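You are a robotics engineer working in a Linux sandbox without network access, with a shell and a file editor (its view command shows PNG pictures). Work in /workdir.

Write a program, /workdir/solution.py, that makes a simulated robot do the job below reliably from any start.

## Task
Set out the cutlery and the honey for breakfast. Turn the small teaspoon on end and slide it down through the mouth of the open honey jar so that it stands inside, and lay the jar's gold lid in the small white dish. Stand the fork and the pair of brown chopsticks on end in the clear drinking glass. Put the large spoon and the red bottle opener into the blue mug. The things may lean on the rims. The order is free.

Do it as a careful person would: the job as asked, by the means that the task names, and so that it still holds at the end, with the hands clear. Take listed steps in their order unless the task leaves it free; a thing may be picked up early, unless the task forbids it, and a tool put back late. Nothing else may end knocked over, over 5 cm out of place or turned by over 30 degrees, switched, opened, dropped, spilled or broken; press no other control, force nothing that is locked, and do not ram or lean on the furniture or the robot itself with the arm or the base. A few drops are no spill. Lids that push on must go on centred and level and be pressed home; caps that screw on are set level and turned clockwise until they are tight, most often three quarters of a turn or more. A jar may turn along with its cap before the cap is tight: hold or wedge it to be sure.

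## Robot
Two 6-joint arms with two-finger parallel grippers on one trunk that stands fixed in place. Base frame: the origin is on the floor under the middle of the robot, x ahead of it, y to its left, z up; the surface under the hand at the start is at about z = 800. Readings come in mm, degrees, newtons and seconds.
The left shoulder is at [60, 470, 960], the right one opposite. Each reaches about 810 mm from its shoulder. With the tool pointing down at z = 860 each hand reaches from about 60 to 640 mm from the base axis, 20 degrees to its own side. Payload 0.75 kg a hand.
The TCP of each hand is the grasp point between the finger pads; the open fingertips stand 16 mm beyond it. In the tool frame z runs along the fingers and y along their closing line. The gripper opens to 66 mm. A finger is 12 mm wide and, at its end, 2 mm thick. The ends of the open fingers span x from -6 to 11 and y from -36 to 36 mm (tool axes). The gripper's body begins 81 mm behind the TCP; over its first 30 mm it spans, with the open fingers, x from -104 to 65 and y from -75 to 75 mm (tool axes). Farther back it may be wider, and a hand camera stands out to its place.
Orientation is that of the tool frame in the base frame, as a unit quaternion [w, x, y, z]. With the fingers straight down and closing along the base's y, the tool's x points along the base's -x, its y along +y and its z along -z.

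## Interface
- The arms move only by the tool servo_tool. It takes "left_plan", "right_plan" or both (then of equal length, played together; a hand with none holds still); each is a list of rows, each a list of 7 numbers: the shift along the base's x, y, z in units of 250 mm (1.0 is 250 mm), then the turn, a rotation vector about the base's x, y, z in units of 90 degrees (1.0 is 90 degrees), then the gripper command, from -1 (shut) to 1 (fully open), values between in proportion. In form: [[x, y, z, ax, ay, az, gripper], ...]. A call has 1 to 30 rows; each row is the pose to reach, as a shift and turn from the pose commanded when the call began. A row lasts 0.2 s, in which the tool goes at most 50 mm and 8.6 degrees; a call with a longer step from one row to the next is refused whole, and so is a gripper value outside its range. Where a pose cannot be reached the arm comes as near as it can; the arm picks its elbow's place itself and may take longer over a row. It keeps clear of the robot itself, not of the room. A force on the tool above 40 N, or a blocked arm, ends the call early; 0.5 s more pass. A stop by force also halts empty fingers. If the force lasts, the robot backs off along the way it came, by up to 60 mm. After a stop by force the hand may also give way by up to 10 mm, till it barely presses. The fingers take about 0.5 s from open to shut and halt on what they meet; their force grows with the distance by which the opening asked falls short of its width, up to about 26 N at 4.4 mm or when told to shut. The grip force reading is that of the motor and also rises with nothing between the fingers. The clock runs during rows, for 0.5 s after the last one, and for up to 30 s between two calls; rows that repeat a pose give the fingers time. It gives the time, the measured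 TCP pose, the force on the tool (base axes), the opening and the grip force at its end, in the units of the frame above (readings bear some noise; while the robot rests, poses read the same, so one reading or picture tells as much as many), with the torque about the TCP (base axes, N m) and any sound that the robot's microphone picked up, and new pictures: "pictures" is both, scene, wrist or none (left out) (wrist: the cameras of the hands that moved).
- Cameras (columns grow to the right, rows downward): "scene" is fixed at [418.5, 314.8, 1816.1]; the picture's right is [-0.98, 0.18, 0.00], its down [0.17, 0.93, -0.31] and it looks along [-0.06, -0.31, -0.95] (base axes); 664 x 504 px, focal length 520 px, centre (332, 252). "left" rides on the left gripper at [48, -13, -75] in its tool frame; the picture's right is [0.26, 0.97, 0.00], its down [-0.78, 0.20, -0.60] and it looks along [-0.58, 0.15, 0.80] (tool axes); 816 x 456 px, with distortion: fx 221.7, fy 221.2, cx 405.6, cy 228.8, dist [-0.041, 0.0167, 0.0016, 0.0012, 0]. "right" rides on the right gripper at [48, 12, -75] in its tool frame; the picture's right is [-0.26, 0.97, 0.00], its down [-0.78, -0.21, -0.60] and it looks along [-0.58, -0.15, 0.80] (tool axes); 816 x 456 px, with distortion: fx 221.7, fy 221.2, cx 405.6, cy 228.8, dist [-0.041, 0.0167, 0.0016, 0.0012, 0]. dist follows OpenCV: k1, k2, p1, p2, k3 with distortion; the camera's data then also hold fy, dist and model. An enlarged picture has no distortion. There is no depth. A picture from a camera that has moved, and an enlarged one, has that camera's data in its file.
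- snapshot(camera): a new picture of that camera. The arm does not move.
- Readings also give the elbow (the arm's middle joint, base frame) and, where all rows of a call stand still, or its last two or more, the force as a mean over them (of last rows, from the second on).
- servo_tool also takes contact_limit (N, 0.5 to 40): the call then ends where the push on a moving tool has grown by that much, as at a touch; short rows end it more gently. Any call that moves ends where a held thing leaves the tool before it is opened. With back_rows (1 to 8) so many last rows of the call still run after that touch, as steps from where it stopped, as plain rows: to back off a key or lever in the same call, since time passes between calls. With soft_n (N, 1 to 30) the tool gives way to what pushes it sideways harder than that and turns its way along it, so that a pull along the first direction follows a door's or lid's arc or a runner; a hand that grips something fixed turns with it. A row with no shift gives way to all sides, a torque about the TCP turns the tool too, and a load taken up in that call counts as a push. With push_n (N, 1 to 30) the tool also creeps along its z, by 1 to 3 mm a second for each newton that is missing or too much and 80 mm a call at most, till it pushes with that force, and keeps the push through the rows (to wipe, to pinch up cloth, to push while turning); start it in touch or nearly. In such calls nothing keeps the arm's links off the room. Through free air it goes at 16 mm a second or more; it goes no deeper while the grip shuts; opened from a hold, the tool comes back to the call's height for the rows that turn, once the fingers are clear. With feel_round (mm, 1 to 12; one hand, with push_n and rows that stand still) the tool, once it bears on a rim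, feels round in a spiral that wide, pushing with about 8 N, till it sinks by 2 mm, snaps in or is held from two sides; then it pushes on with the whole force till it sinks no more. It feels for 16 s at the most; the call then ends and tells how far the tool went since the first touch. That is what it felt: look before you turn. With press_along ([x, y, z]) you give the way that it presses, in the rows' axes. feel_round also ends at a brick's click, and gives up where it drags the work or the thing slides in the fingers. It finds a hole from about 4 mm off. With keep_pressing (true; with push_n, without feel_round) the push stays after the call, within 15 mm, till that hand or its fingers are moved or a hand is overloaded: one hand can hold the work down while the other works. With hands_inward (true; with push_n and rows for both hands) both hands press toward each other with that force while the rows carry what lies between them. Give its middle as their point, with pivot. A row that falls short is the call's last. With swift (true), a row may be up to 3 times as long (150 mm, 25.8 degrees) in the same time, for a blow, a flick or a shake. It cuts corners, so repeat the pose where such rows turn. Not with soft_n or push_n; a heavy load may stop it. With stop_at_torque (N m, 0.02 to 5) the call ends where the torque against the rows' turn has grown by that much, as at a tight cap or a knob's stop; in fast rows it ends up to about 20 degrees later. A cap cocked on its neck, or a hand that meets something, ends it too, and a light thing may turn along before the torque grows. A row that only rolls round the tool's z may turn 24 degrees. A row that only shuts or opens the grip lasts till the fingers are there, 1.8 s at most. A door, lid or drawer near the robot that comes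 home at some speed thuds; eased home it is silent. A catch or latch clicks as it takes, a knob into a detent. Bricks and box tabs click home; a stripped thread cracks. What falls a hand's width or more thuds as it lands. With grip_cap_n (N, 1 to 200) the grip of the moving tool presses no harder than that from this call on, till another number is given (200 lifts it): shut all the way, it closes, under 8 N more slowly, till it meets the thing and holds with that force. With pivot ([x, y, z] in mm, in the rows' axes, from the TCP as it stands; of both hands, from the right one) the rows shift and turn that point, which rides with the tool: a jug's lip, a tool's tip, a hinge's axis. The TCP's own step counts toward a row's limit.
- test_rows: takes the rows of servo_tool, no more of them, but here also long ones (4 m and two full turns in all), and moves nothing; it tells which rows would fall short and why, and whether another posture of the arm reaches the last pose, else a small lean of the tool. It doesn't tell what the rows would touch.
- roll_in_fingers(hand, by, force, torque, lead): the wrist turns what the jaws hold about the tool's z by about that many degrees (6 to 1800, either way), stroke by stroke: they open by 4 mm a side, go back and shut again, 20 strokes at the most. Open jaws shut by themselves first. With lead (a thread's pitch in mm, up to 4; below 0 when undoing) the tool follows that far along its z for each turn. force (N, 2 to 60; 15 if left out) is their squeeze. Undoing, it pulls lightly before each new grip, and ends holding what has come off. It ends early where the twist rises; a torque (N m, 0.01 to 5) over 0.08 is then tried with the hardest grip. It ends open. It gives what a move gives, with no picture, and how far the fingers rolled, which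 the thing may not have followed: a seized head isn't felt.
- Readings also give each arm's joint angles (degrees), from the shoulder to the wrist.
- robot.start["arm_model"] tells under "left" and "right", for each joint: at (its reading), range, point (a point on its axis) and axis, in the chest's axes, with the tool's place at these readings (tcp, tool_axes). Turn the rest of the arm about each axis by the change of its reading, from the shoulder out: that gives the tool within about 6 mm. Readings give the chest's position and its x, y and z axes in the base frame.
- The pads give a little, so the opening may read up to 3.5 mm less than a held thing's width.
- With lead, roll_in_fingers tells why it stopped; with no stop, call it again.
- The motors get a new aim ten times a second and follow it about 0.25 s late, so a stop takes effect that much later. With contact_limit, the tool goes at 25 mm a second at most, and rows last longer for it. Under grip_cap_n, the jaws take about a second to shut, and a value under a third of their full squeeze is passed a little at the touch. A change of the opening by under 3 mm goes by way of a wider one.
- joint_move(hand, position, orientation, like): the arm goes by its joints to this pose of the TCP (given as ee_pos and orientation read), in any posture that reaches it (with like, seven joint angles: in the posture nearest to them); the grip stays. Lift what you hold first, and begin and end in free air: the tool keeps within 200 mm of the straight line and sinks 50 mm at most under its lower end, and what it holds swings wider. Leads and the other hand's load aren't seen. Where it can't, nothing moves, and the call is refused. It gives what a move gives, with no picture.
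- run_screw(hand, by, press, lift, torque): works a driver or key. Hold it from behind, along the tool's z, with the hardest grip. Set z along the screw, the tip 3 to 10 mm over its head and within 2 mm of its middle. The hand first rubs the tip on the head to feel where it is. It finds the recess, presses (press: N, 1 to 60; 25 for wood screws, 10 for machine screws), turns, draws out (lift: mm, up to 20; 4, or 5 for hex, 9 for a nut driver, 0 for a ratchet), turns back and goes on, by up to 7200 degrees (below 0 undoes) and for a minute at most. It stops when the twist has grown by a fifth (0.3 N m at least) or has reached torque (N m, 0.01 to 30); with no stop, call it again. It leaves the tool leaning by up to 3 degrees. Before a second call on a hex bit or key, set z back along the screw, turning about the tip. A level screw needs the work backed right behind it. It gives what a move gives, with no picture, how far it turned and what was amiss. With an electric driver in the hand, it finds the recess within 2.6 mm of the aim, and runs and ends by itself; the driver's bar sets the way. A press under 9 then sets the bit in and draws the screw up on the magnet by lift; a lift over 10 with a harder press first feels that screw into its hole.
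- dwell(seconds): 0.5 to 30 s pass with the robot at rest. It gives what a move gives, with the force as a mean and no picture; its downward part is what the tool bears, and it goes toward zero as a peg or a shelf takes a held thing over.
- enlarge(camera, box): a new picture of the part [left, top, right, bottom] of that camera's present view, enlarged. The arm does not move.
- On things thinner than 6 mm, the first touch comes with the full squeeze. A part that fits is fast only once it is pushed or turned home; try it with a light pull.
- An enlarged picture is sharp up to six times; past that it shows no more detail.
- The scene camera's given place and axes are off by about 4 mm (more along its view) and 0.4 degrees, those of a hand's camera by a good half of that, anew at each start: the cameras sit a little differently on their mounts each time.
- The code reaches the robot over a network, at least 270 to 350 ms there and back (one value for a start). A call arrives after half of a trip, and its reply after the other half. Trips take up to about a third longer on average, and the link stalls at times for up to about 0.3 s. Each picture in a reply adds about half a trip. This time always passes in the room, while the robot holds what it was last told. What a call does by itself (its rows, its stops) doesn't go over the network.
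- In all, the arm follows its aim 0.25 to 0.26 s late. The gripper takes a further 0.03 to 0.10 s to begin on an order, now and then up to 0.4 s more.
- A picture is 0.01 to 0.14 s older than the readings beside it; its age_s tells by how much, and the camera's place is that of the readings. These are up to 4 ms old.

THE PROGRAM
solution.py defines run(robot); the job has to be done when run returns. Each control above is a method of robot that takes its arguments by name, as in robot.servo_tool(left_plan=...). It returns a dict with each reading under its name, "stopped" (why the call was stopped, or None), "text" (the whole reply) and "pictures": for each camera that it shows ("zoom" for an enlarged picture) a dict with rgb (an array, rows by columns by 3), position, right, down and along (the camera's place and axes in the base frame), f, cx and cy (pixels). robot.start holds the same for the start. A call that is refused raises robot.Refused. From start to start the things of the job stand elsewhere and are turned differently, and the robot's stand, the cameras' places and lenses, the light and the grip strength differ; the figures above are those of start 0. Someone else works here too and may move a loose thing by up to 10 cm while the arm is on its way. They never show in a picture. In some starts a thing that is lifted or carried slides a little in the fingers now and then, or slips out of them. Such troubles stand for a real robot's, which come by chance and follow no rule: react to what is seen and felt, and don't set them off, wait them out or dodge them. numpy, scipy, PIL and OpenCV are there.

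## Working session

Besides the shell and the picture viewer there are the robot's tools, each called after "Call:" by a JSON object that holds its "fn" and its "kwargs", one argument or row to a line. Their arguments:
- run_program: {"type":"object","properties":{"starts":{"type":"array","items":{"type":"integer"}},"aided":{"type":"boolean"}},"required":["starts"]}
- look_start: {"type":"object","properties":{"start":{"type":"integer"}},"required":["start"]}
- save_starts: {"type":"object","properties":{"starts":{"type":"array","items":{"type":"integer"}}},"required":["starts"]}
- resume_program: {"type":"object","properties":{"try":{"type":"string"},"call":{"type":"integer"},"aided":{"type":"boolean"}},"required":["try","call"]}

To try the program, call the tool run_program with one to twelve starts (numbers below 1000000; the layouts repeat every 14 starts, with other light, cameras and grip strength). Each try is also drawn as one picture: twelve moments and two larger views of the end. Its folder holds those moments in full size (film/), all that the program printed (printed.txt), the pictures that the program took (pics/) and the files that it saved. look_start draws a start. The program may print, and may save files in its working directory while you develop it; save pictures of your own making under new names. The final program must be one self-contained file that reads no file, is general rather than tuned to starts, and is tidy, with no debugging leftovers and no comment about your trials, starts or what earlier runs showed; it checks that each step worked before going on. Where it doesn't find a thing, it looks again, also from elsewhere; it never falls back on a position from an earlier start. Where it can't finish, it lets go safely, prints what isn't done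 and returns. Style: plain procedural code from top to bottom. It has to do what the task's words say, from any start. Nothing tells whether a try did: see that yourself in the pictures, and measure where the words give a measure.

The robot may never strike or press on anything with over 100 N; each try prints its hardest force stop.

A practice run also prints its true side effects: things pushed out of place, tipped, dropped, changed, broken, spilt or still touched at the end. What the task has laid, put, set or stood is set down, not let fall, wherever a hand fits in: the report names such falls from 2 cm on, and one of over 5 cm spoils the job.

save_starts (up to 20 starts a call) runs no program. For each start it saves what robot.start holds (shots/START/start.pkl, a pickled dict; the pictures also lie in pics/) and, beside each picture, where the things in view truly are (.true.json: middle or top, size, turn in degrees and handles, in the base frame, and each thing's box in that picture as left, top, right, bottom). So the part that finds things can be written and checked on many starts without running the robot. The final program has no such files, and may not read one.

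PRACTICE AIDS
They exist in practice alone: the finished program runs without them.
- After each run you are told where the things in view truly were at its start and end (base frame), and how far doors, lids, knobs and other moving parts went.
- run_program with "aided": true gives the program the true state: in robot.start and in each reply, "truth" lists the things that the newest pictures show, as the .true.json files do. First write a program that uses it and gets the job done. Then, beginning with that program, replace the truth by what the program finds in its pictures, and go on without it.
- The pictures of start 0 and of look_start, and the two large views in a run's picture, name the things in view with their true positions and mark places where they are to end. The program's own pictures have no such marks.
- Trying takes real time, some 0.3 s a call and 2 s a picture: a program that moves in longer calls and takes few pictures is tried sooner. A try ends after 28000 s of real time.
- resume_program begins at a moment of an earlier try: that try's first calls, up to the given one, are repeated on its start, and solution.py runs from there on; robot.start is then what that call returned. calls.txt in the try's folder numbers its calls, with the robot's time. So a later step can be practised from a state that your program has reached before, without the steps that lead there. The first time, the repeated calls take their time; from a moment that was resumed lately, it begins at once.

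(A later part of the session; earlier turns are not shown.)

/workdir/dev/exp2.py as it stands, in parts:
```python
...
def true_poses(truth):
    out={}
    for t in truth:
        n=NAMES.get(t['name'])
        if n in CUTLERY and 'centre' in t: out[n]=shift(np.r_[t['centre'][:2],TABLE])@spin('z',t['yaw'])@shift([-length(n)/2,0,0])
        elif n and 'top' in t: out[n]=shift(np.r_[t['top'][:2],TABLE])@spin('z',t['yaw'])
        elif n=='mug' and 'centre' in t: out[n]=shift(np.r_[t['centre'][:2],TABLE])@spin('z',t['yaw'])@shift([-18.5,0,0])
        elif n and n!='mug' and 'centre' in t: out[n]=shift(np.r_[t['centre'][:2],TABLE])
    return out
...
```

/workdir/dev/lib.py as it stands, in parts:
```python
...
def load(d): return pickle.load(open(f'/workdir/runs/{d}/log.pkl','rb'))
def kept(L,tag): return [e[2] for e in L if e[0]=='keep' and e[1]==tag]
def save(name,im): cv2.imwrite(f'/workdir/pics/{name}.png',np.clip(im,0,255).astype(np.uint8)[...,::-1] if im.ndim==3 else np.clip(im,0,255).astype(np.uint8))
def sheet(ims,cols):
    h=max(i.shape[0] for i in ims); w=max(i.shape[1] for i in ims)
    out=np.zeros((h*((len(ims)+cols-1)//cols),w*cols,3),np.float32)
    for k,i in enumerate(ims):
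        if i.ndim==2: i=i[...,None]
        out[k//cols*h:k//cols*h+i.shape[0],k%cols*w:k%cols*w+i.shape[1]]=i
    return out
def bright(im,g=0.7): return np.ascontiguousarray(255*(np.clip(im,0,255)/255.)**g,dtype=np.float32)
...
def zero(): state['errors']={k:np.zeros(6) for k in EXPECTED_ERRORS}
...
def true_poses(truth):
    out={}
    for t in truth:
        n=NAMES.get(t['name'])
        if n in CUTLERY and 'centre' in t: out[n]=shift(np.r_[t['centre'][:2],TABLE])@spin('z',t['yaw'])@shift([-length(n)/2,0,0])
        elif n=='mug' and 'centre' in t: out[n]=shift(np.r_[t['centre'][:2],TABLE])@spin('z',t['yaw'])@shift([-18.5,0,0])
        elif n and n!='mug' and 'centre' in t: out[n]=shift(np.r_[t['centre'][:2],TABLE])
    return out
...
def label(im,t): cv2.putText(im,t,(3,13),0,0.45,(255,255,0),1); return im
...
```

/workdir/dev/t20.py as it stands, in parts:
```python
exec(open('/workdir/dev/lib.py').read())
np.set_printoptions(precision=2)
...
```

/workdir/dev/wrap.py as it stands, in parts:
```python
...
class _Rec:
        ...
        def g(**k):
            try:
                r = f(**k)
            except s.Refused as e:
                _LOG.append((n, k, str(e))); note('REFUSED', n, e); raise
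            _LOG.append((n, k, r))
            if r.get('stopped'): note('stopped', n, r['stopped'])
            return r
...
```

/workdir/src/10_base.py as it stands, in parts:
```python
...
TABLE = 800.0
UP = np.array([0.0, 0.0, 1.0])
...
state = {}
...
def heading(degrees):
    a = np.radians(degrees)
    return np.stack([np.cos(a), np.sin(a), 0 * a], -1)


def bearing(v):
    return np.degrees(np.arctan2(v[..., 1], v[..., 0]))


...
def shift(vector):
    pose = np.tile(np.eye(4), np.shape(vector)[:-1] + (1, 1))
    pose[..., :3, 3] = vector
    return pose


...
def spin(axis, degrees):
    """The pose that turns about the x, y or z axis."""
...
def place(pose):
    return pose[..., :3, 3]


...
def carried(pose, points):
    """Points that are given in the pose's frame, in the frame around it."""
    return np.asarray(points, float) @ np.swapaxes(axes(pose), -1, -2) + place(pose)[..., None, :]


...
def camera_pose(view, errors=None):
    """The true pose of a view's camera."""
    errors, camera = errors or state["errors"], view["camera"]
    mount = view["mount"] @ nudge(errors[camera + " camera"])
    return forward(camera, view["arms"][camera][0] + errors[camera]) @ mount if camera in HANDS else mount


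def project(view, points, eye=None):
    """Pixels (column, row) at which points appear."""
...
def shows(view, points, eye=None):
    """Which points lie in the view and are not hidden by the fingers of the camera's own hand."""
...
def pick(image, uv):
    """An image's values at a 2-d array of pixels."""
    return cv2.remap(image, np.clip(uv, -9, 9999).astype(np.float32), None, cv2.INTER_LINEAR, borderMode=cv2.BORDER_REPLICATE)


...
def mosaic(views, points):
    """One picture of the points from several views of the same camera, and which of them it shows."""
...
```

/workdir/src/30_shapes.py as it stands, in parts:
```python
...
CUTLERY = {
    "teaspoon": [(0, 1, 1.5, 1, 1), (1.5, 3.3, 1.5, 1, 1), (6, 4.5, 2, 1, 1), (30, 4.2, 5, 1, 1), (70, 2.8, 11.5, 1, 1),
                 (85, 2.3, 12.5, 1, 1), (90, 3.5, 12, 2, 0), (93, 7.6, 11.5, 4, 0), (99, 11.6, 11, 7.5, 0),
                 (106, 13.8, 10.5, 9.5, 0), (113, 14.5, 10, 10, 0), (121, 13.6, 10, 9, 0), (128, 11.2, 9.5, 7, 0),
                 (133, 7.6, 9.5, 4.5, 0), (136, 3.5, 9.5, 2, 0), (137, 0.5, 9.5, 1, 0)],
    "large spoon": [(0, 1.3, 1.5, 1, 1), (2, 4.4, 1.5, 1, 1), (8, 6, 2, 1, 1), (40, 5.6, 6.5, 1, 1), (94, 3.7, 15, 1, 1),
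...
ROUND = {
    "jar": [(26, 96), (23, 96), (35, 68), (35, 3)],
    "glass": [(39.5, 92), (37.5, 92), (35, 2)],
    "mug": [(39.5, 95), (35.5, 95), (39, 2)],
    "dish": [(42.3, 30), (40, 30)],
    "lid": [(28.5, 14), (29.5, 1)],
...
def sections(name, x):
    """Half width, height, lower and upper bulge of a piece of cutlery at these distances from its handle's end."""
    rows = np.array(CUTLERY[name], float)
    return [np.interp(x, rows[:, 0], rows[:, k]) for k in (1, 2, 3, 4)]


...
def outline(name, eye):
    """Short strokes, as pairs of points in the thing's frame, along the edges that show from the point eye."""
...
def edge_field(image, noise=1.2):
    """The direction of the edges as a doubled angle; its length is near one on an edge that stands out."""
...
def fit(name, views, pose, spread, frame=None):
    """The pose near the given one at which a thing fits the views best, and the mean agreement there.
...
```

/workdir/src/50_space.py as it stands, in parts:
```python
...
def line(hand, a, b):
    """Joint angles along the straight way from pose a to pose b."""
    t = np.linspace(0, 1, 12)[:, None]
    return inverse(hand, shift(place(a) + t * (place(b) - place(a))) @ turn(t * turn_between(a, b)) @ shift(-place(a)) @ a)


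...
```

Call:
{"fn": "run_program", "kwargs": {
  "starts": [2,3,4,5,6,7,8,9,10,11,12,13],
  "aided": true
}}

```text
start 2: the program ran to its end; ended at 9 s after 10 calls; force stops 0; side effects: none; picture: runs/007_start2/film.png
truly, at the start (base frame, mm): teaspoon middle [500.0, -136.0, 807.0], turned 79.0 degrees; honey jar top [596.0, -60.0, 804.0], turned 61.0 degrees; fork middle [480.0, 170.0, 811.0], turned -90.0 degrees; tumbler top [579.0, 87.0, 812.0], turned -94.0 degrees; chopsticks middle [375.0, 136.0, 804.0], turned 80.0 degrees; bottle opener middle [375.0, -194.0, 812.0], turned 79.0 degrees; mug top [619.0, -190.0, 807.0], turned -8.0 degrees; spoon middle [532.0, -284.0, 809.0], turned -1.0 degrees; lid middle [410.0, 300.0, 807.0], turned -90.0 degrees; dip dish middle [560.0, 270.0, 815.0], turned -90.0 degrees; honey jar middle [596.0, -60.0, 848.0], turned 61.0 degrees; tumbler middle [579.0, 87.0, 846.0], turned -94.0 degrees; mug middle [637.0, -192.0, 847.0], turned -8.0 degrees
truly, at the end (base frame, mm): teaspoon middle [500.0, -136.0, 807.0], turned 79.0 degrees; honey jar top [596.0, -60.0, 804.0], turned 61.0 degrees; fork middle [480.0, 170.0, 811.0], turned -90.0 degrees; tumbler top [579.0, 87.0, 812.0], turned -94.0 degrees; chopsticks middle [375.0, 136.0, 804.0], turned 80.0 degrees; bottle opener middle [375.0, -194.0, 812.0], turned 79.0 degrees; mug top [619.0, -190.0, 807.0], turned -8.0 degrees; spoon middle [532.0, -284.0, 809.0], turned -1.0 degrees; lid middle [410.0, 300.0, 807.0], turned -90.0 degrees; dip dish middle [560.0, 270.0, 815.0], turned -90.0 degrees

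start 3: the program ran to its end; ended at 9 s after 10 calls; force stops 0; side effects: none; picture: runs/007_start3/film.png
truly, at the start (base frame, mm): teaspoon middle [430.0, 0.0, 807.0], turned -90.0 degrees; honey jar top [509.0, 34.0, 804.0], turned -4.0 degrees; fork middle [425.0, 192.0, 811.0], turned 94.0 degrees; tumbler top [509.0, 135.0, 812.0], turned -167.0 degrees; chopsticks middle [340.0, 166.0, 804.0], turned 87.0 degrees; bottle opener middle [360.0, -54.0, 812.0], turned 77.0 degrees; mug top [654.0, -96.0, 807.0], turned 69.0 degrees; spoon middle [551.0, -265.0, 809.0], turned -128.0 degrees; lid middle [360.0, 350.0, 807.0], turned -90.0 degrees; dip dish middle [487.0, 423.0, 815.0], turned 83.0 degrees; tumbler middle [509.0, 135.0, 846.0], turned -167.0 degrees; honey jar middle [509.0, 34.0, 848.0], turned -4.0 degrees; large folded baking paper sheet middle [632.0, 375.0, 800.0]
truly, at the end (base frame, mm): teaspoon middle [430.0, 0.0, 807.0], turned -90.0 degrees; honey jar top [509.0, 34.0, 804.0], turned -4.0 degrees; fork middle [425.0, 192.0, 811.0], turned 94.0 degrees; tumbler top [509.0, 135.0, 812.0], turned -167.0 degrees; chopsticks middle [340.0, 166.0, 804.0], turned 87.0 degrees; bottle opener middle [360.0, -54.0, 812.0], turned 77.0 degrees; mug top [654.0, -96.0, 807.0], turned 69.0 degrees; spoon middle [551.0, -265.0, 809.0], turned -128.0 degrees; lid middle [360.0, 350.0, 807.0], turned -90.0 degrees; dip dish middle [487.0, 423.0, 815.0], turned 83.0 degrees

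start 4: the program ran to its end; ended at 8 s after 10 calls; force stops 0; side effects: none; picture: runs/007_start4/film.png
truly, at the start (base frame, mm): teaspoon middle [340.0, -41.0, 807.0], turned -11.0 degrees; honey jar top [551.0, -64.0, 804.0], turned 134.0 degrees; fork middle [384.0, 125.0, 811.0], turned -91.0 degrees; tumbler top [467.0, 53.0, 812.0], turned -65.0 degrees; chopsticks middle [310.0, 129.0, 804.0], turned -85.0 degrees; bottle opener middle [315.0, -167.0, 812.0], turned 110.0 degrees; mug top [594.0, -219.0, 807.0], turned -46.0 degrees; spoon middle [412.0, -226.0, 809.0], turned 91.0 degrees; lid middle [310.0, 300.0, 807.0], turned -90.0 degrees; dip dish middle [460.0, 270.0, 815.0], turned -90.0 degrees; tumbler middle [467.0, 53.0, 846.0], turned -65.0 degrees; honey jar middle [551.0, -64.0, 848.0], turned 134.0 degrees; large folded baking paper sheet middle [582.0, 325.0, 800.0]
truly, at the end (base frame, mm): teaspoon middle [340.0, -41.0, 807.0], turned -11.0 degrees; honey jar top [551.0, -64.0, 804.0], turned 134.0 degrees; fork middle [384.0, 125.0, 811.0], turned -91.0 degrees; tumbler top [467.0, 53.0, 812.0], turned -65.0 degrees; chopsticks middle [310.0, 129.0, 804.0], turned -85.0 degrees; bottle opener middle [315.0, -167.0, 812.0], turned 110.0 degrees; mug top [594.0, -219.0, 807.0], turned -46.0 degrees; spoon middle [412.0, -226.0, 809.0], turned 91.0 degrees; lid middle [310.0, 300.0, 807.0], turned -90.0 degrees; dip dish middle [460.0, 270.0, 815.0], turned -90.0 degrees; large folded baking paper sheet middle [582.0, 325.0, 800.0]

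start 5: the program ran to its end; ended at 9 s after 10 calls; force stops 0; side effects: none; picture: runs/007_start5/film.png
truly, at the start (base frame, mm): teaspoon middle [398.0, -81.0, 807.0], turned -11.0 degrees; honey jar top [645.0, -62.0, 804.0], turned -145.0 degrees; fork middle [411.0, 145.0, 811.0], turned 88.0 degrees; tumbler top [515.0, 54.0, 812.0], turned -81.0 degrees; chopsticks middle [344.0, 96.0, 804.0], turned -85.0 degrees; bottle opener middle [348.0, -205.0, 812.0], turned 136.0 degrees; mug top [530.0, -170.0, 807.0], turned 0.0 degrees; spoon middle [552.0, -304.0, 809.0], turned 42.0 degrees; lid middle [360.0, 300.0, 807.0], turned -90.0 degrees; dip dish middle [493.0, 212.0, 815.0], turned -100.0 degrees; tumbler middle [515.0, 54.0, 846.0], turned -81.0 degrees; mug middle [548.0, -170.0, 847.0], turned 0.0 degrees
truly, at the end (base frame, mm): teaspoon middle [398.0, -81.0, 807.0], turned -11.0 degrees; honey jar top [645.0, -62.0, 804.0], turned -145.0 degrees; fork middle [411.0, 145.0, 811.0], turned 88.0 degrees; tumbler top [515.0, 54.0, 812.0], turned -81.0 degrees; chopsticks middle [344.0, 96.0, 804.0], turned -85.0 degrees; bottle opener middle [348.0, -205.0, 812.0], turned 136.0 degrees; mug top [530.0, -170.0, 807.0], turned 0.0 degrees; spoon middle [552.0, -304.0, 809.0], turned 42.0 degrees; lid middle [360.0, 300.0, 807.0], turned -90.0 degrees; dip dish middle [493.0, 212.0, 815.0], turned -100.0 degrees

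start 6: the program ran to its end; ended at 9 s after 10 calls; force stops 0; side effects: none; picture: runs/007_start6/film.png
truly, at the start (base frame, mm): teaspoon middle [372.0, -68.0, 807.0], turned 72.0 degrees; honey jar top [600.0, -49.0, 804.0], turned 74.0 degrees; fork middle [386.0, 144.0, 811.0], turned 91.0 degrees; tumbler top [470.0, 80.0, 812.0], turned -90.0 degrees; chopsticks middle [283.0, 112.0, 804.0], turned -94.0 degrees; bottle opener middle [258.0, -169.0, 812.0], turned -91.0 degrees; mug top [494.0, -282.0, 807.0], turned 56.0 degrees; spoon middle [361.0, -270.0, 809.0], turned 58.0 degrees; lid middle [310.0, 300.0, 807.0], turned -90.0 degrees; dip dish middle [426.0, 315.0, 815.0], turned 168.0 degrees; tumbler middle [470.0, 80.0, 846.0], turned -90.0 degrees; mug middle [504.0, -267.0, 847.0], turned 56.0 degrees; honey jar middle [600.0, -49.0, 848.0], turned 74.0 degrees
truly, at the end (base frame, mm): teaspoon middle [372.0, -68.0, 807.0], turned 72.0 degrees; honey jar top [600.0, -49.0, 804.0], turned 74.0 degrees; fork middle [386.0, 144.0, 811.0], turned 91.0 degrees; tumbler top [470.0, 80.0, 812.0], turned -90.0 degrees; chopsticks middle [283.0, 112.0, 804.0], turned -94.0 degrees; bottle opener middle [258.0, -169.0, 812.0], turned -91.0 degrees; mug top [494.0, -282.0, 807.0], turned 56.0 degrees; spoon middle [361.0, -270.0, 809.0], turned 58.0 degrees; lid middle [310.0, 300.0, 807.0], turned -90.0 degrees; dip dish middle [426.0, 315.0, 815.0], turned 168.0 degrees; mug middle [504.0, -267.0, 847.0], turned 56.0 degrees; large folded baking paper sheet middle [582.0, 325.0, 800.0]

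start 7: the program ran to its end; ended at 9 s after 10 calls; force stops 0; side effects: none; picture: runs/007_start7/film.png
truly, at the start (base frame, mm): teaspoon middle [430.0, 0.0, 807.0], turned -90.0 degrees; honey jar top [522.0, -14.0, 804.0], turned 67.0 degrees; fork middle [430.0, 220.0, 811.0], turned -90.0 degrees; tumbler top [527.0, 143.0, 812.0], turned 9.0 degrees; chopsticks middle [374.0, 151.0, 804.0], turned -87.0 degrees; bottle opener middle [404.0, -156.0, 812.0], turned 32.0 degrees; mug top [581.0, -226.0, 807.0], turned 173.0 degrees; spoon middle [371.0, -252.0, 809.0], turned 177.0 degrees; lid middle [360.0, 350.0, 807.0], turned -90.0 degrees; dip dish middle [490.0, 398.0, 815.0], turned 128.0 degrees; honey jar middle [522.0, -14.0, 848.0], turned 67.0 degrees; tumbler middle [527.0, 143.0, 846.0], turned 9.0 degrees; mug middle [563.0, -224.0, 847.0], turned 173.0 degrees
truly, at the end (base frame, mm): teaspoon middle [430.0, 0.0, 807.0], turned -90.0 degrees; honey jar top [522.0, -14.0, 804.0], turned 67.0 degrees; fork middle [430.0, 220.0, 811.0], turned -90.0 degrees; tumbler top [527.0, 143.0, 812.0], turned 9.0 degrees; chopsticks middle [374.0, 151.0, 804.0], turned -87.0 degrees; bottle opener middle [404.0, -156.0, 812.0], turned 32.0 degrees; mug top [581.0, -226.0, 807.0], turned 173.0 degrees; spoon middle [371.0, -252.0, 809.0], turned 177.0 degrees; lid middle [360.0, 350.0, 807.0], turned -90.0 degrees; dip dish middle [490.0, 398.0, 815.0], turned 128.0 degrees; mug middle [563.0, -224.0, 847.0], turned 173.0 degrees

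start 8: the program ran to its end; ended at 8 s after 10 calls; force stops 0; side effects: none; picture: runs/007_start8/film.png
truly, at the start (base frame, mm): teaspoon middle [442.0, -117.0, 807.0], turned 48.0 degrees; fork middle [380.0, 120.0, 811.0], turned -90.0 degrees; tumbler top [450.0, 65.0, 812.0], turned 99.0 degrees; chopsticks middle [290.0, 32.0, 804.0], turned 117.0 degrees; bottle opener middle [309.0, -313.0, 812.0], turned -82.0 degrees; mug top [547.0, -294.0, 807.0], turned -156.0 degrees; spoon middle [380.0, -320.0, 809.0], turned -90.0 degrees; lid middle [310.0, 250.0, 807.0], turned -90.0 degrees; dip dish middle [426.0, 300.0, 815.0], turned -80.0 degrees; tumbler middle [450.0, 65.0, 846.0], turned 99.0 degrees; mug middle [531.0, -301.0, 847.0], turned -156.0 degrees; honey jar middle [555.0, -66.0, 848.0], turned -82.0 degrees
truly, at the end (base frame, mm): teaspoon middle [442.0, -117.0, 807.0], turned 48.0 degrees; fork middle [380.0, 120.0, 811.0], turned -90.0 degrees; tumbler top [450.0, 65.0, 812.0], turned 99.0 degrees; chopsticks middle [290.0, 32.0, 804.0], turned 117.0 degrees; bottle opener middle [309.0, -313.0, 812.0], turned -82.0 degrees; mug top [547.0, -294.0, 807.0], turned -156.0 degrees; spoon middle [380.0, -320.0, 809.0], turned -90.0 degrees; lid middle [310.0, 250.0, 807.0], turned -90.0 degrees; dip dish middle [426.0, 300.0, 815.0], turned -80.0 degrees; mug middle [531.0, -301.0, 847.0], turned -156.0 degrees

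start 9: the program ran to its end; ended at 9 s after 10 calls; force stops 0; side effects: none; picture: runs/007_start9/film.png
truly, at the start (base frame, mm): teaspoon middle [423.0, -106.0, 807.0], turned -167.0 degrees; honey jar top [603.0, -101.0, 804.0], turned 89.0 degrees; fork middle [393.0, 138.0, 811.0], turned -88.0 degrees; tumbler top [470.0, 30.0, 812.0], turned -90.0 degrees; chopsticks middle [300.0, 48.0, 804.0], turned 84.0 degrees; bottle opener middle [282.0, -153.0, 812.0], turned 69.0 degrees; mug top [586.0, -237.0, 807.0], turned -123.0 degrees; spoon middle [423.0, -329.0, 809.0], turned -75.0 degrees; lid middle [310.0, 250.0, 807.0], turned -90.0 degrees; dip dish middle [443.0, 301.0, 815.0], turned 93.0 degrees; tumbler middle [470.0, 30.0, 846.0], turned -90.0 degrees; honey jar middle [603.0, -101.0, 848.0], turned 89.0 degrees; mug middle [576.0, -252.0, 847.0], turned -123.0 degrees
truly, at the end (base frame, mm): teaspoon middle [423.0, -106.0, 807.0], turned -167.0 degrees; honey jar top [603.0, -101.0, 804.0], turned 89.0 degrees; fork middle [393.0, 138.0, 811.0], turned -88.0 degrees; tumbler top [470.0, 30.0, 812.0], turned -90.0 degrees; chopsticks middle [300.0, 48.0, 804.0], turned 84.0 degrees; bottle opener middle [282.0, -153.0, 812.0], turned 69.0 degrees; mug top [586.0, -237.0, 807.0], turned -123.0 degrees; spoon middle [423.0, -329.0, 809.0], turned -75.0 degrees; lid middle [310.0, 250.0, 807.0], turned -90.0 degrees; dip dish middle [443.0, 301.0, 815.0], turned 93.0 degrees; mug middle [576.0, -252.0, 847.0], turned -123.0 degrees

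start 10: the program ran to its end; ended at 9 s after 10 calls; force stops 0; side effects: none; picture: runs/007_start10/film.png
truly, at the start (base frame, mm): teaspoon middle [482.0, -43.0, 807.0], turned -111.0 degrees; honey jar top [577.0, 32.0, 804.0], turned 76.0 degrees; fork middle [450.0, 159.0, 811.0], turned 86.0 degrees; tumbler top [538.0, 141.0, 812.0], turned 23.0 degrees; chopsticks middle [383.0, 159.0, 804.0], turned 104.0 degrees; bottle opener middle [370.0, -154.0, 812.0], turned 87.0 degrees; mug top [590.0, -203.0, 807.0], turned 33.0 degrees; spoon middle [471.0, -252.0, 809.0], turned -96.0 degrees; lid middle [410.0, 350.0, 807.0], turned -90.0 degrees; dip dish middle [528.0, 455.0, 815.0], turned -34.0 degrees; honey jar middle [577.0, 32.0, 848.0], turned 76.0 degrees; tumbler middle [538.0, 141.0, 846.0], turned 23.0 degrees; mug middle [605.0, -193.0, 847.0], turned 33.0 degrees
truly, at the end (base frame, mm): teaspoon middle [482.0, -43.0, 807.0], turned -111.0 degrees; honey jar top [577.0, 32.0, 804.0], turned 76.0 degrees; fork middle [450.0, 159.0, 811.0], turned 86.0 degrees; tumbler top [538.0, 141.0, 812.0], turned 23.0 degrees; chopsticks middle [383.0, 159.0, 804.0], turned 104.0 degrees; bottle opener middle [370.0, -154.0, 812.0], turned 87.0 degrees; mug top [590.0, -203.0, 807.0], turned 33.0 degrees; spoon middle [471.0, -252.0, 809.0], turned -96.0 degrees; lid middle [410.0, 350.0, 807.0], turned -90.0 degrees; dip dish middle [528.0, 455.0, 815.0], turned -34.0 degrees

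start 11: the program ran to its end; ended at 9 s after 10 calls; force stops 0; side effects: none; picture: runs/007_start11/film.png
truly, at the start (base frame, mm): teaspoon middle [412.0, -128.0, 807.0], turned 18.0 degrees; honey jar top [652.0, -95.0, 804.0], turned -120.0 degrees; fork middle [407.0, 95.0, 811.0], turned 85.0 degrees; tumbler top [490.0, 36.0, 812.0], turned 177.0 degrees; chopsticks middle [300.0, 119.0, 804.0], turned -90.0 degrees; bottle opener middle [348.0, -265.0, 812.0], turned -107.0 degrees; mug top [583.0, -289.0, 807.0], turned -43.0 degrees; spoon middle [430.0, -320.0, 809.0], turned -90.0 degrees; lid middle [360.0, 250.0, 807.0], turned -90.0 degrees; dip dish middle [491.0, 287.0, 815.0], turned -13.0 degrees; tumbler middle [490.0, 36.0, 846.0], turned 177.0 degrees; mug middle [596.0, -301.0, 847.0], turned -43.0 degrees
truly, at the end (base frame, mm): teaspoon middle [412.0, -128.0, 807.0], turned 18.0 degrees; honey jar top [652.0, -95.0, 804.0], turned -120.0 degrees; fork middle [407.0, 95.0, 811.0], turned 85.0 degrees; tumbler top [490.0, 36.0, 812.0], turned 177.0 degrees; chopsticks middle [300.0, 119.0, 804.0], turned -90.0 degrees; bottle opener middle [348.0, -265.0, 812.0], turned -107.0 degrees; mug top [583.0, -289.0, 807.0], turned -43.0 degrees; spoon middle [430.0, -320.0, 809.0], turned -90.0 degrees; lid middle [360.0, 250.0, 807.0], turned -90.0 degrees; dip dish middle [491.0, 287.0, 815.0], turned -13.0 degrees; mug middle [596.0, -301.0, 847.0], turned -43.0 degrees

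start 12: the program ran to its end; ended at 9 s after 10 calls; force stops 0; side effects: none; picture: runs/007_start12/film.png
truly, at the start (base frame, mm): teaspoon middle [380.0, -100.0, 807.0], turned -90.0 degrees; honey jar top [623.0, -80.0, 804.0], turned -143.0 degrees; fork middle [338.0, 169.0, 811.0], turned 0.0 degrees; tumbler top [467.0, 43.0, 812.0], turned -95.0 degrees; chopsticks middle [290.0, 17.0, 804.0], turned -109.0 degrees; bottle opener middle [283.0, -205.0, 812.0], turned -125.0 degrees; mug top [572.0, -303.0, 807.0], turned 81.0 degrees; spoon middle [360.0, -318.0, 809.0], turned 0.0 degrees; lid middle [310.0, 250.0, 807.0], turned -90.0 degrees; dip dish middle [431.0, 299.0, 815.0], turned 150.0 degrees; tumbler middle [467.0, 43.0, 846.0], turned -95.0 degrees; mug middle [575.0, -285.0, 847.0], turned 81.0 degrees; honey jar middle [623.0, -80.0, 848.0], turned -143.0 degrees
truly, at the end (base frame, mm): teaspoon middle [380.0, -100.0, 807.0], turned -90.0 degrees; honey jar top [623.0, -80.0, 804.0], turned -143.0 degrees; fork middle [338.0, 169.0, 811.0], turned 0.0 degrees; tumbler top [467.0, 43.0, 812.0], turned -95.0 degrees; chopsticks middle [290.0, 17.0, 804.0], turned -109.0 degrees; bottle opener middle [283.0, -205.0, 812.0], turned -125.0 degrees; mug top [572.0, -303.0, 807.0], turned 81.0 degrees; spoon middle [360.0, -318.0, 809.0], turned 0.0 degrees; lid middle [310.0, 250.0, 807.0], turned -90.0 degrees; dip dish middle [431.0, 299.0, 815.0], turned 150.0 degrees; mug middle [575.0, -285.0, 847.0], turned 81.0 degrees

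start 13: the program ran to its end; ended at 8 s after 10 calls; force stops 0; side effects: none; picture: runs/007_start13/film.png
truly, at the start (base frame, mm): teaspoon middle [464.0, -36.0, 807.0], turned 79.0 degrees; honey jar top [564.0, 13.0, 804.0], turned -156.0 degrees; fork middle [430.0, 220.0, 811.0], turned -90.0 degrees; tumbler top [511.0, 121.0, 812.0], turned -79.0 degrees; chopsticks middle [335.0, 116.0, 804.0], turned -62.0 degrees; bottle opener middle [372.0, -177.0, 812.0], turned 177.0 degrees; mug top [583.0, -179.0, 807.0], turned 88.0 degrees; spoon middle [514.0, -261.0, 809.0], turned -1.0 degrees; lid middle [360.0, 350.0, 807.0], turned -90.0 degrees; dip dish middle [486.0, 439.0, 815.0], turned 120.0 degrees; tumbler middle [511.0, 121.0, 846.0], turned -79.0 degrees; honey jar middle [564.0, 13.0, 848.0], turned -156.0 degrees; mug middle [584.0, -161.0, 847.0], turned 88.0 degrees; large folded baking paper sheet middle [632.0, 375.0, 800.0]
truly, at the end (base frame, mm): teaspoon middle [464.0, -36.0, 807.0], turned 79.0 degrees; honey jar top [564.0, 13.0, 804.0], turned -156.0 degrees; fork middle [430.0, 220.0, 811.0], turned -90.0 degrees; tumbler top [511.0, 121.0, 812.0], turned -79.0 degrees; chopsticks middle [335.0, 116.0, 804.0], turned -62.0 degrees; bottle opener middle [372.0, -177.0, 812.0], turned 177.0 degrees; mug top [583.0, -179.0, 807.0], turned 88.0 degrees; spoon middle [514.0, -261.0, 809.0], turned -1.0 degrees; lid middle [360.0, 350.0, 807.0], turned -90.0 degrees; dip dish middle [486.0, 439.0, 815.0], turned 120.0 degrees
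```

```bash
cd /workdir; python3 - <<'E'
s=open('dev/lib.py').read()
s=s.replace("        elif n=='mug' and 'centre' in t:","        elif n and 'top' in t: out[n]=shift(np.r_[t['top'][:2],TABLE])@spin('z',t['yaw'])\n        elif n=='mug' and 'centre' in t:")
open('dev/lib.py','w').write(s)
E
cat > dev/mk1.py <<'E'
exec(open('/workdir/dev/lib.py').read())
zero(); D=[]
for k in range(14):
    L=load(('006' if k<2 else '007')+f'_start{k}')
    tiles=kept(L,'calib')[0][0] if k<2 else kept(L,'tiles')[0]
    T=true_poses(L[0][2]['truth'])
    for t in tiles: t.pop('field',0)
    F={}
    for n in T: F[n],s=fit(n,tiles,T[n],[6,6,0,0,0,3*(n in CUTLERY)]); print(n[:4],'%.2f'%s,end=' ')
    print(len(T))
    D.append((tiles,T,F)); del L
pickle.dump(D,open('dev/tiles.pkl','wb'))
E
cat > dev/t21.py <<'E'
exec(open('/workdir/dev/lib.py').read())
zero(); D=pickle.load(open('dev/tiles.pkl','rb')); ims=[]
for n in CUTLERY:
    xs=np.arange(-10,240,1/7); ys=np.arange(-24,24,1/7); X,Y=np.meshgrid(xs,ys); Z=sections(n,X)[1]
    P=np.stack([X,Y,Z],-1); acc=[]
    for tiles,T,F in D:
        im,seen=mosaic(tiles,carried(F[n],P.reshape(-1,3)).reshape(P.shape)); acc.append(im)
    im=bright(np.median(acc,0),0.8)
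    for x in range(0,240,10): cv2.line(im,(int((x+10)*7),0),(int((x+10)*7),14 if x%50==0 else 6),(255,255,0),1)
    for s in outline(n,np.array([80,0,5000.]))[:,0]: cv2.circle(im,(int((s[0]+10)*7),int((s[1]+24)*7)),1,(0,255,0),-1)
    ims.append(im)
save('a',sheet(ims,1))
E
export OMP_NUM_THREADS=1; python3 dev/mk1.py; python3 dev/t21.py
```

```text
teas 0.60 jar 0.35 fork 0.51 glas 0.26 chop 0.43 bott 0.60 larg 0.54 lid 0.61 dish 0.58 mug 0.48 10
teas 0.44 jar 0.29 fork 0.47 glas 0.29 chop 0.55 bott 0.52 mug 0.39 larg 0.54 lid 0.54 dish 0.61 10
teas 0.62 jar 0.29 fork 0.56 glas 0.22 chop 0.62 bott 0.52 mug 0.53 larg 0.53 lid 0.59 dish 0.61 10
teas 0.38 jar 0.27 fork 0.52 glas 0.28 chop 0.61 bott 0.46 mug 0.59 larg 0.57 lid 0.54 dish 0.63 10
teas 0.35 jar 0.28 fork 0.49 glas 0.32 chop 0.50 bott 0.53 mug 0.57 larg 0.46 lid 0.54 dish 0.57 10
teas 0.46 jar 0.39 fork 0.51 glas 0.27 chop 0.43 bott 0.46 mug 0.52 larg 0.61 lid 0.57 dish 0.62 10
teas 0.59 jar 0.29 fork 0.52 glas 0.31 chop 0.62 bott 0.45 mug 0.49 larg 0.48 lid 0.59 dish 0.62 10
teas 0.57 jar 0.29 fork 0.52 glas 0.23 chop 0.50 bott 0.52 mug 0.57 larg 0.61 lid 0.49 dish 0.61 10
teas 0.58 fork 0.42 glas 0.27 chop 0.53 bott 0.52 mug 0.50 larg 0.52 lid 0.51 dish 0.58 jar 0.30 10
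teas 0.46 jar 0.28 fork 0.47 glas 0.40 chop 0.59 bott 0.45 mug 0.50 larg 0.47 lid 0.57 dish 0.64 10
teas 0.42 jar 0.27 fork 0.53 glas 0.27 chop 0.59 bott 0.51 mug 0.48 larg 0.41 lid 0.58 dish 0.62 10
teas 0.42 jar 0.37 fork 0.54 glas 0.24 chop 0.61 bott 0.48 mug 0.53 larg 0.53 lid 0.55 dish 0.61 10
teas 0.52 jar 0.39 fork 0.60 glas 0.25 chop 0.51 bott 0.48 mug 0.41 larg 0.49 lid 0.55 dish 0.60 10
teas 0.49 jar 0.27 fork 0.50 glas 0.27 chop 0.46 bott 0.47 mug 0.51 larg 0.49 lid 0.53 dish 0.58 10
```

View /workdir/pics/a.png

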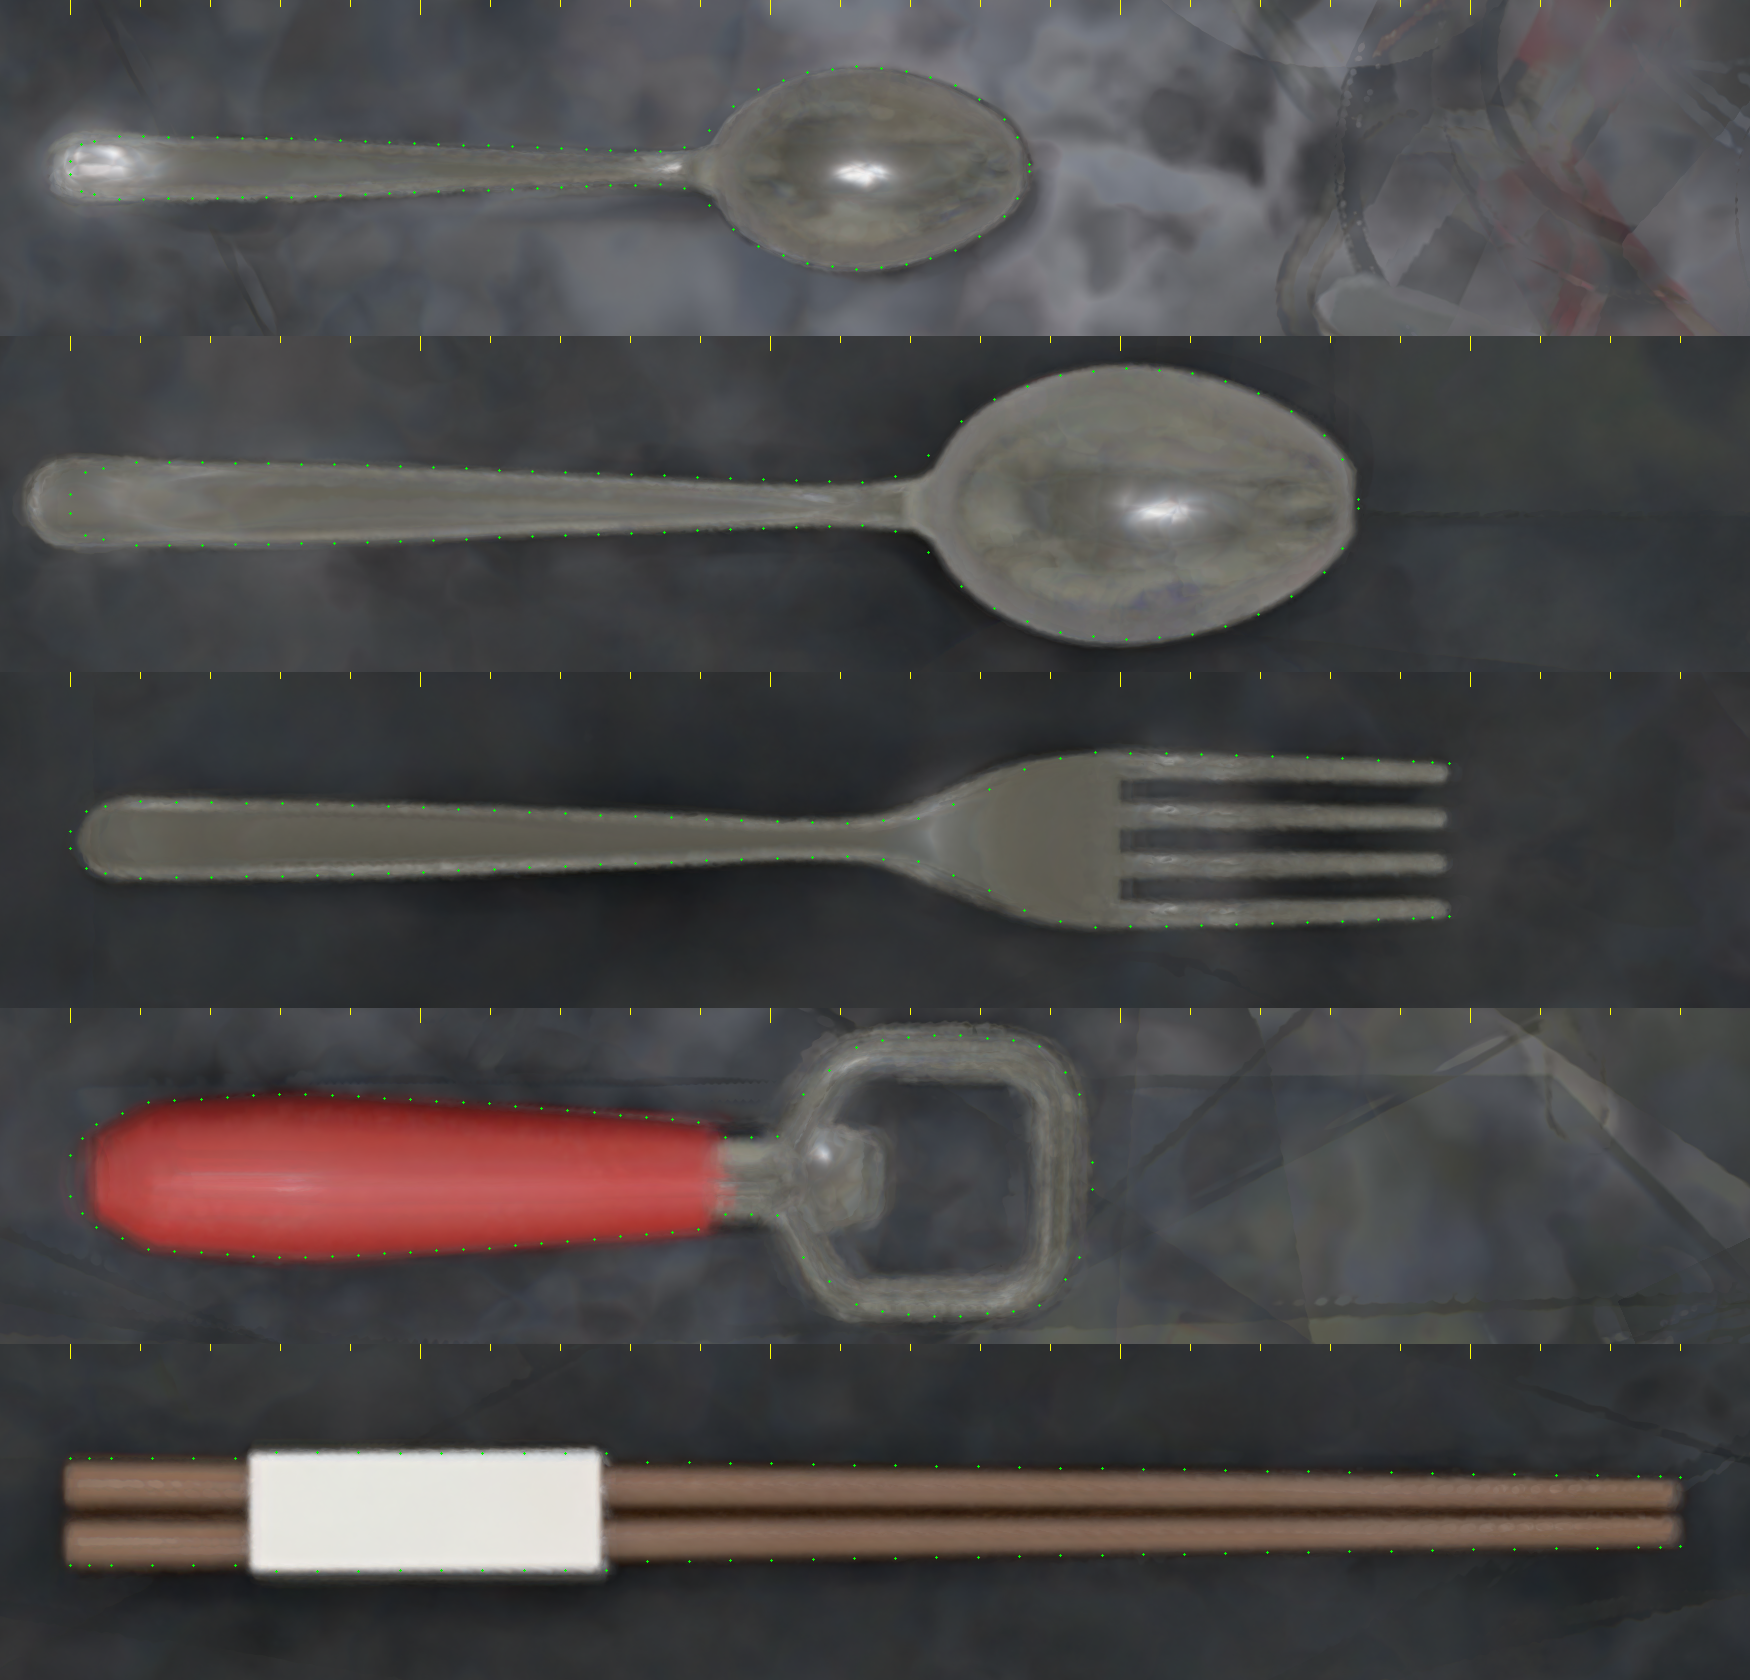

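```bash
cd /workdir; cat > dev/t22.py <<'E'
exec(open('/workdir/dev/lib.py').read())
zero(); D=pickle.load(open('dev/tiles.pkl','rb'))
rs=np.arange(15,48,0.25); zs=np.arange(-4,106,0.5)
def table(view,pose,part):
    eye=camera_pose(view); b=bearing(place(eye)-place(pose))
    f=edge_field(view['rgb']); out=np.zeros((len(zs),len(rs))); n=0
    R,Z=np.meshgrid(rs,zs)
    for a in b+part+np.arange(-70,71,10):
        P=[project(view,place(pose)+R[...,None]*heading(a+d)+Z[...,None]*UP,eye) for d in (-3,3)]
        dx,dy=np.moveaxis(P[1]-P[0],-1,0); g=pick(f,(P[0]+P[1])/2)
        out+=(g[...,0]*(dx*dx-dy*dy)+g[...,1]*2*dx*dy)/(dx*dx+dy*dy+0.1); n+=1
    return out/n
rows=[]
sets={n:[] for n in ROUND}; obs={n:[] for n in ROUND}
for tiles,T,F in D:
    for n in ROUND:
        c=[t for t in tiles if shows(t,place(F[n])+np.array([[0,0,0],[0,0,90],[30,30,90],[-30,-30,90],[30,-30,90],[-30,30,90]])).all()]
        off=np.median([place(F[m])-place(T[m]) for m in ('lid','dish','mug')],0)
        if c: sets[n].append([table(c[0],shift(off)@T[n],p) for p in (0,180)])
for d in ('006_start0','006_start1'):
    L=load(d); state['errors']=kept(L,'errors')[-1]; S=kept(L,'survey')[0][2]
    for v in kept(L,'calib')[0][1]:
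        for n in ROUND:
            if shows(v,place(S[n])+np.array([[0,0,0],[0,0,90.]])).all() and norm(place(camera_pose(v))-place(S[n]))<420: obs[n].append([table(v,S[n],p) for p in (0,180)])
    del L
ims=[]
for src in (sets,obs):
  for n in ROUND:
    m=np.mean(src[n],0); im=np.dstack([m[0],m[1],m[1]])*450
    im=cv2.resize(np.clip(im,0,255).astype(np.float32)[::-1],None,fx=2.5,fy=2.5)
    for r,z in ROUND[n]: cv2.circle(im,(int((r-15)*10),int((106-z)*5)),4,(255,255,0),1)
    for r in range(15,48,5): cv2.putText(im,str(r),(int((r-15)*10),545),0,0.35,(255,255,0))
    for z in range(0,101,20): cv2.putText(im,str(z),(0,int((106-z)*5)),0,0.35,(255,255,0))
    ims.append(label(im,'    '+n+' %d'%len(src[n])))
save('a',sheet(ims,5))
E
OMP_NUM_THREADS=1 python3 dev/t22.py
```

```text
(no output)
```

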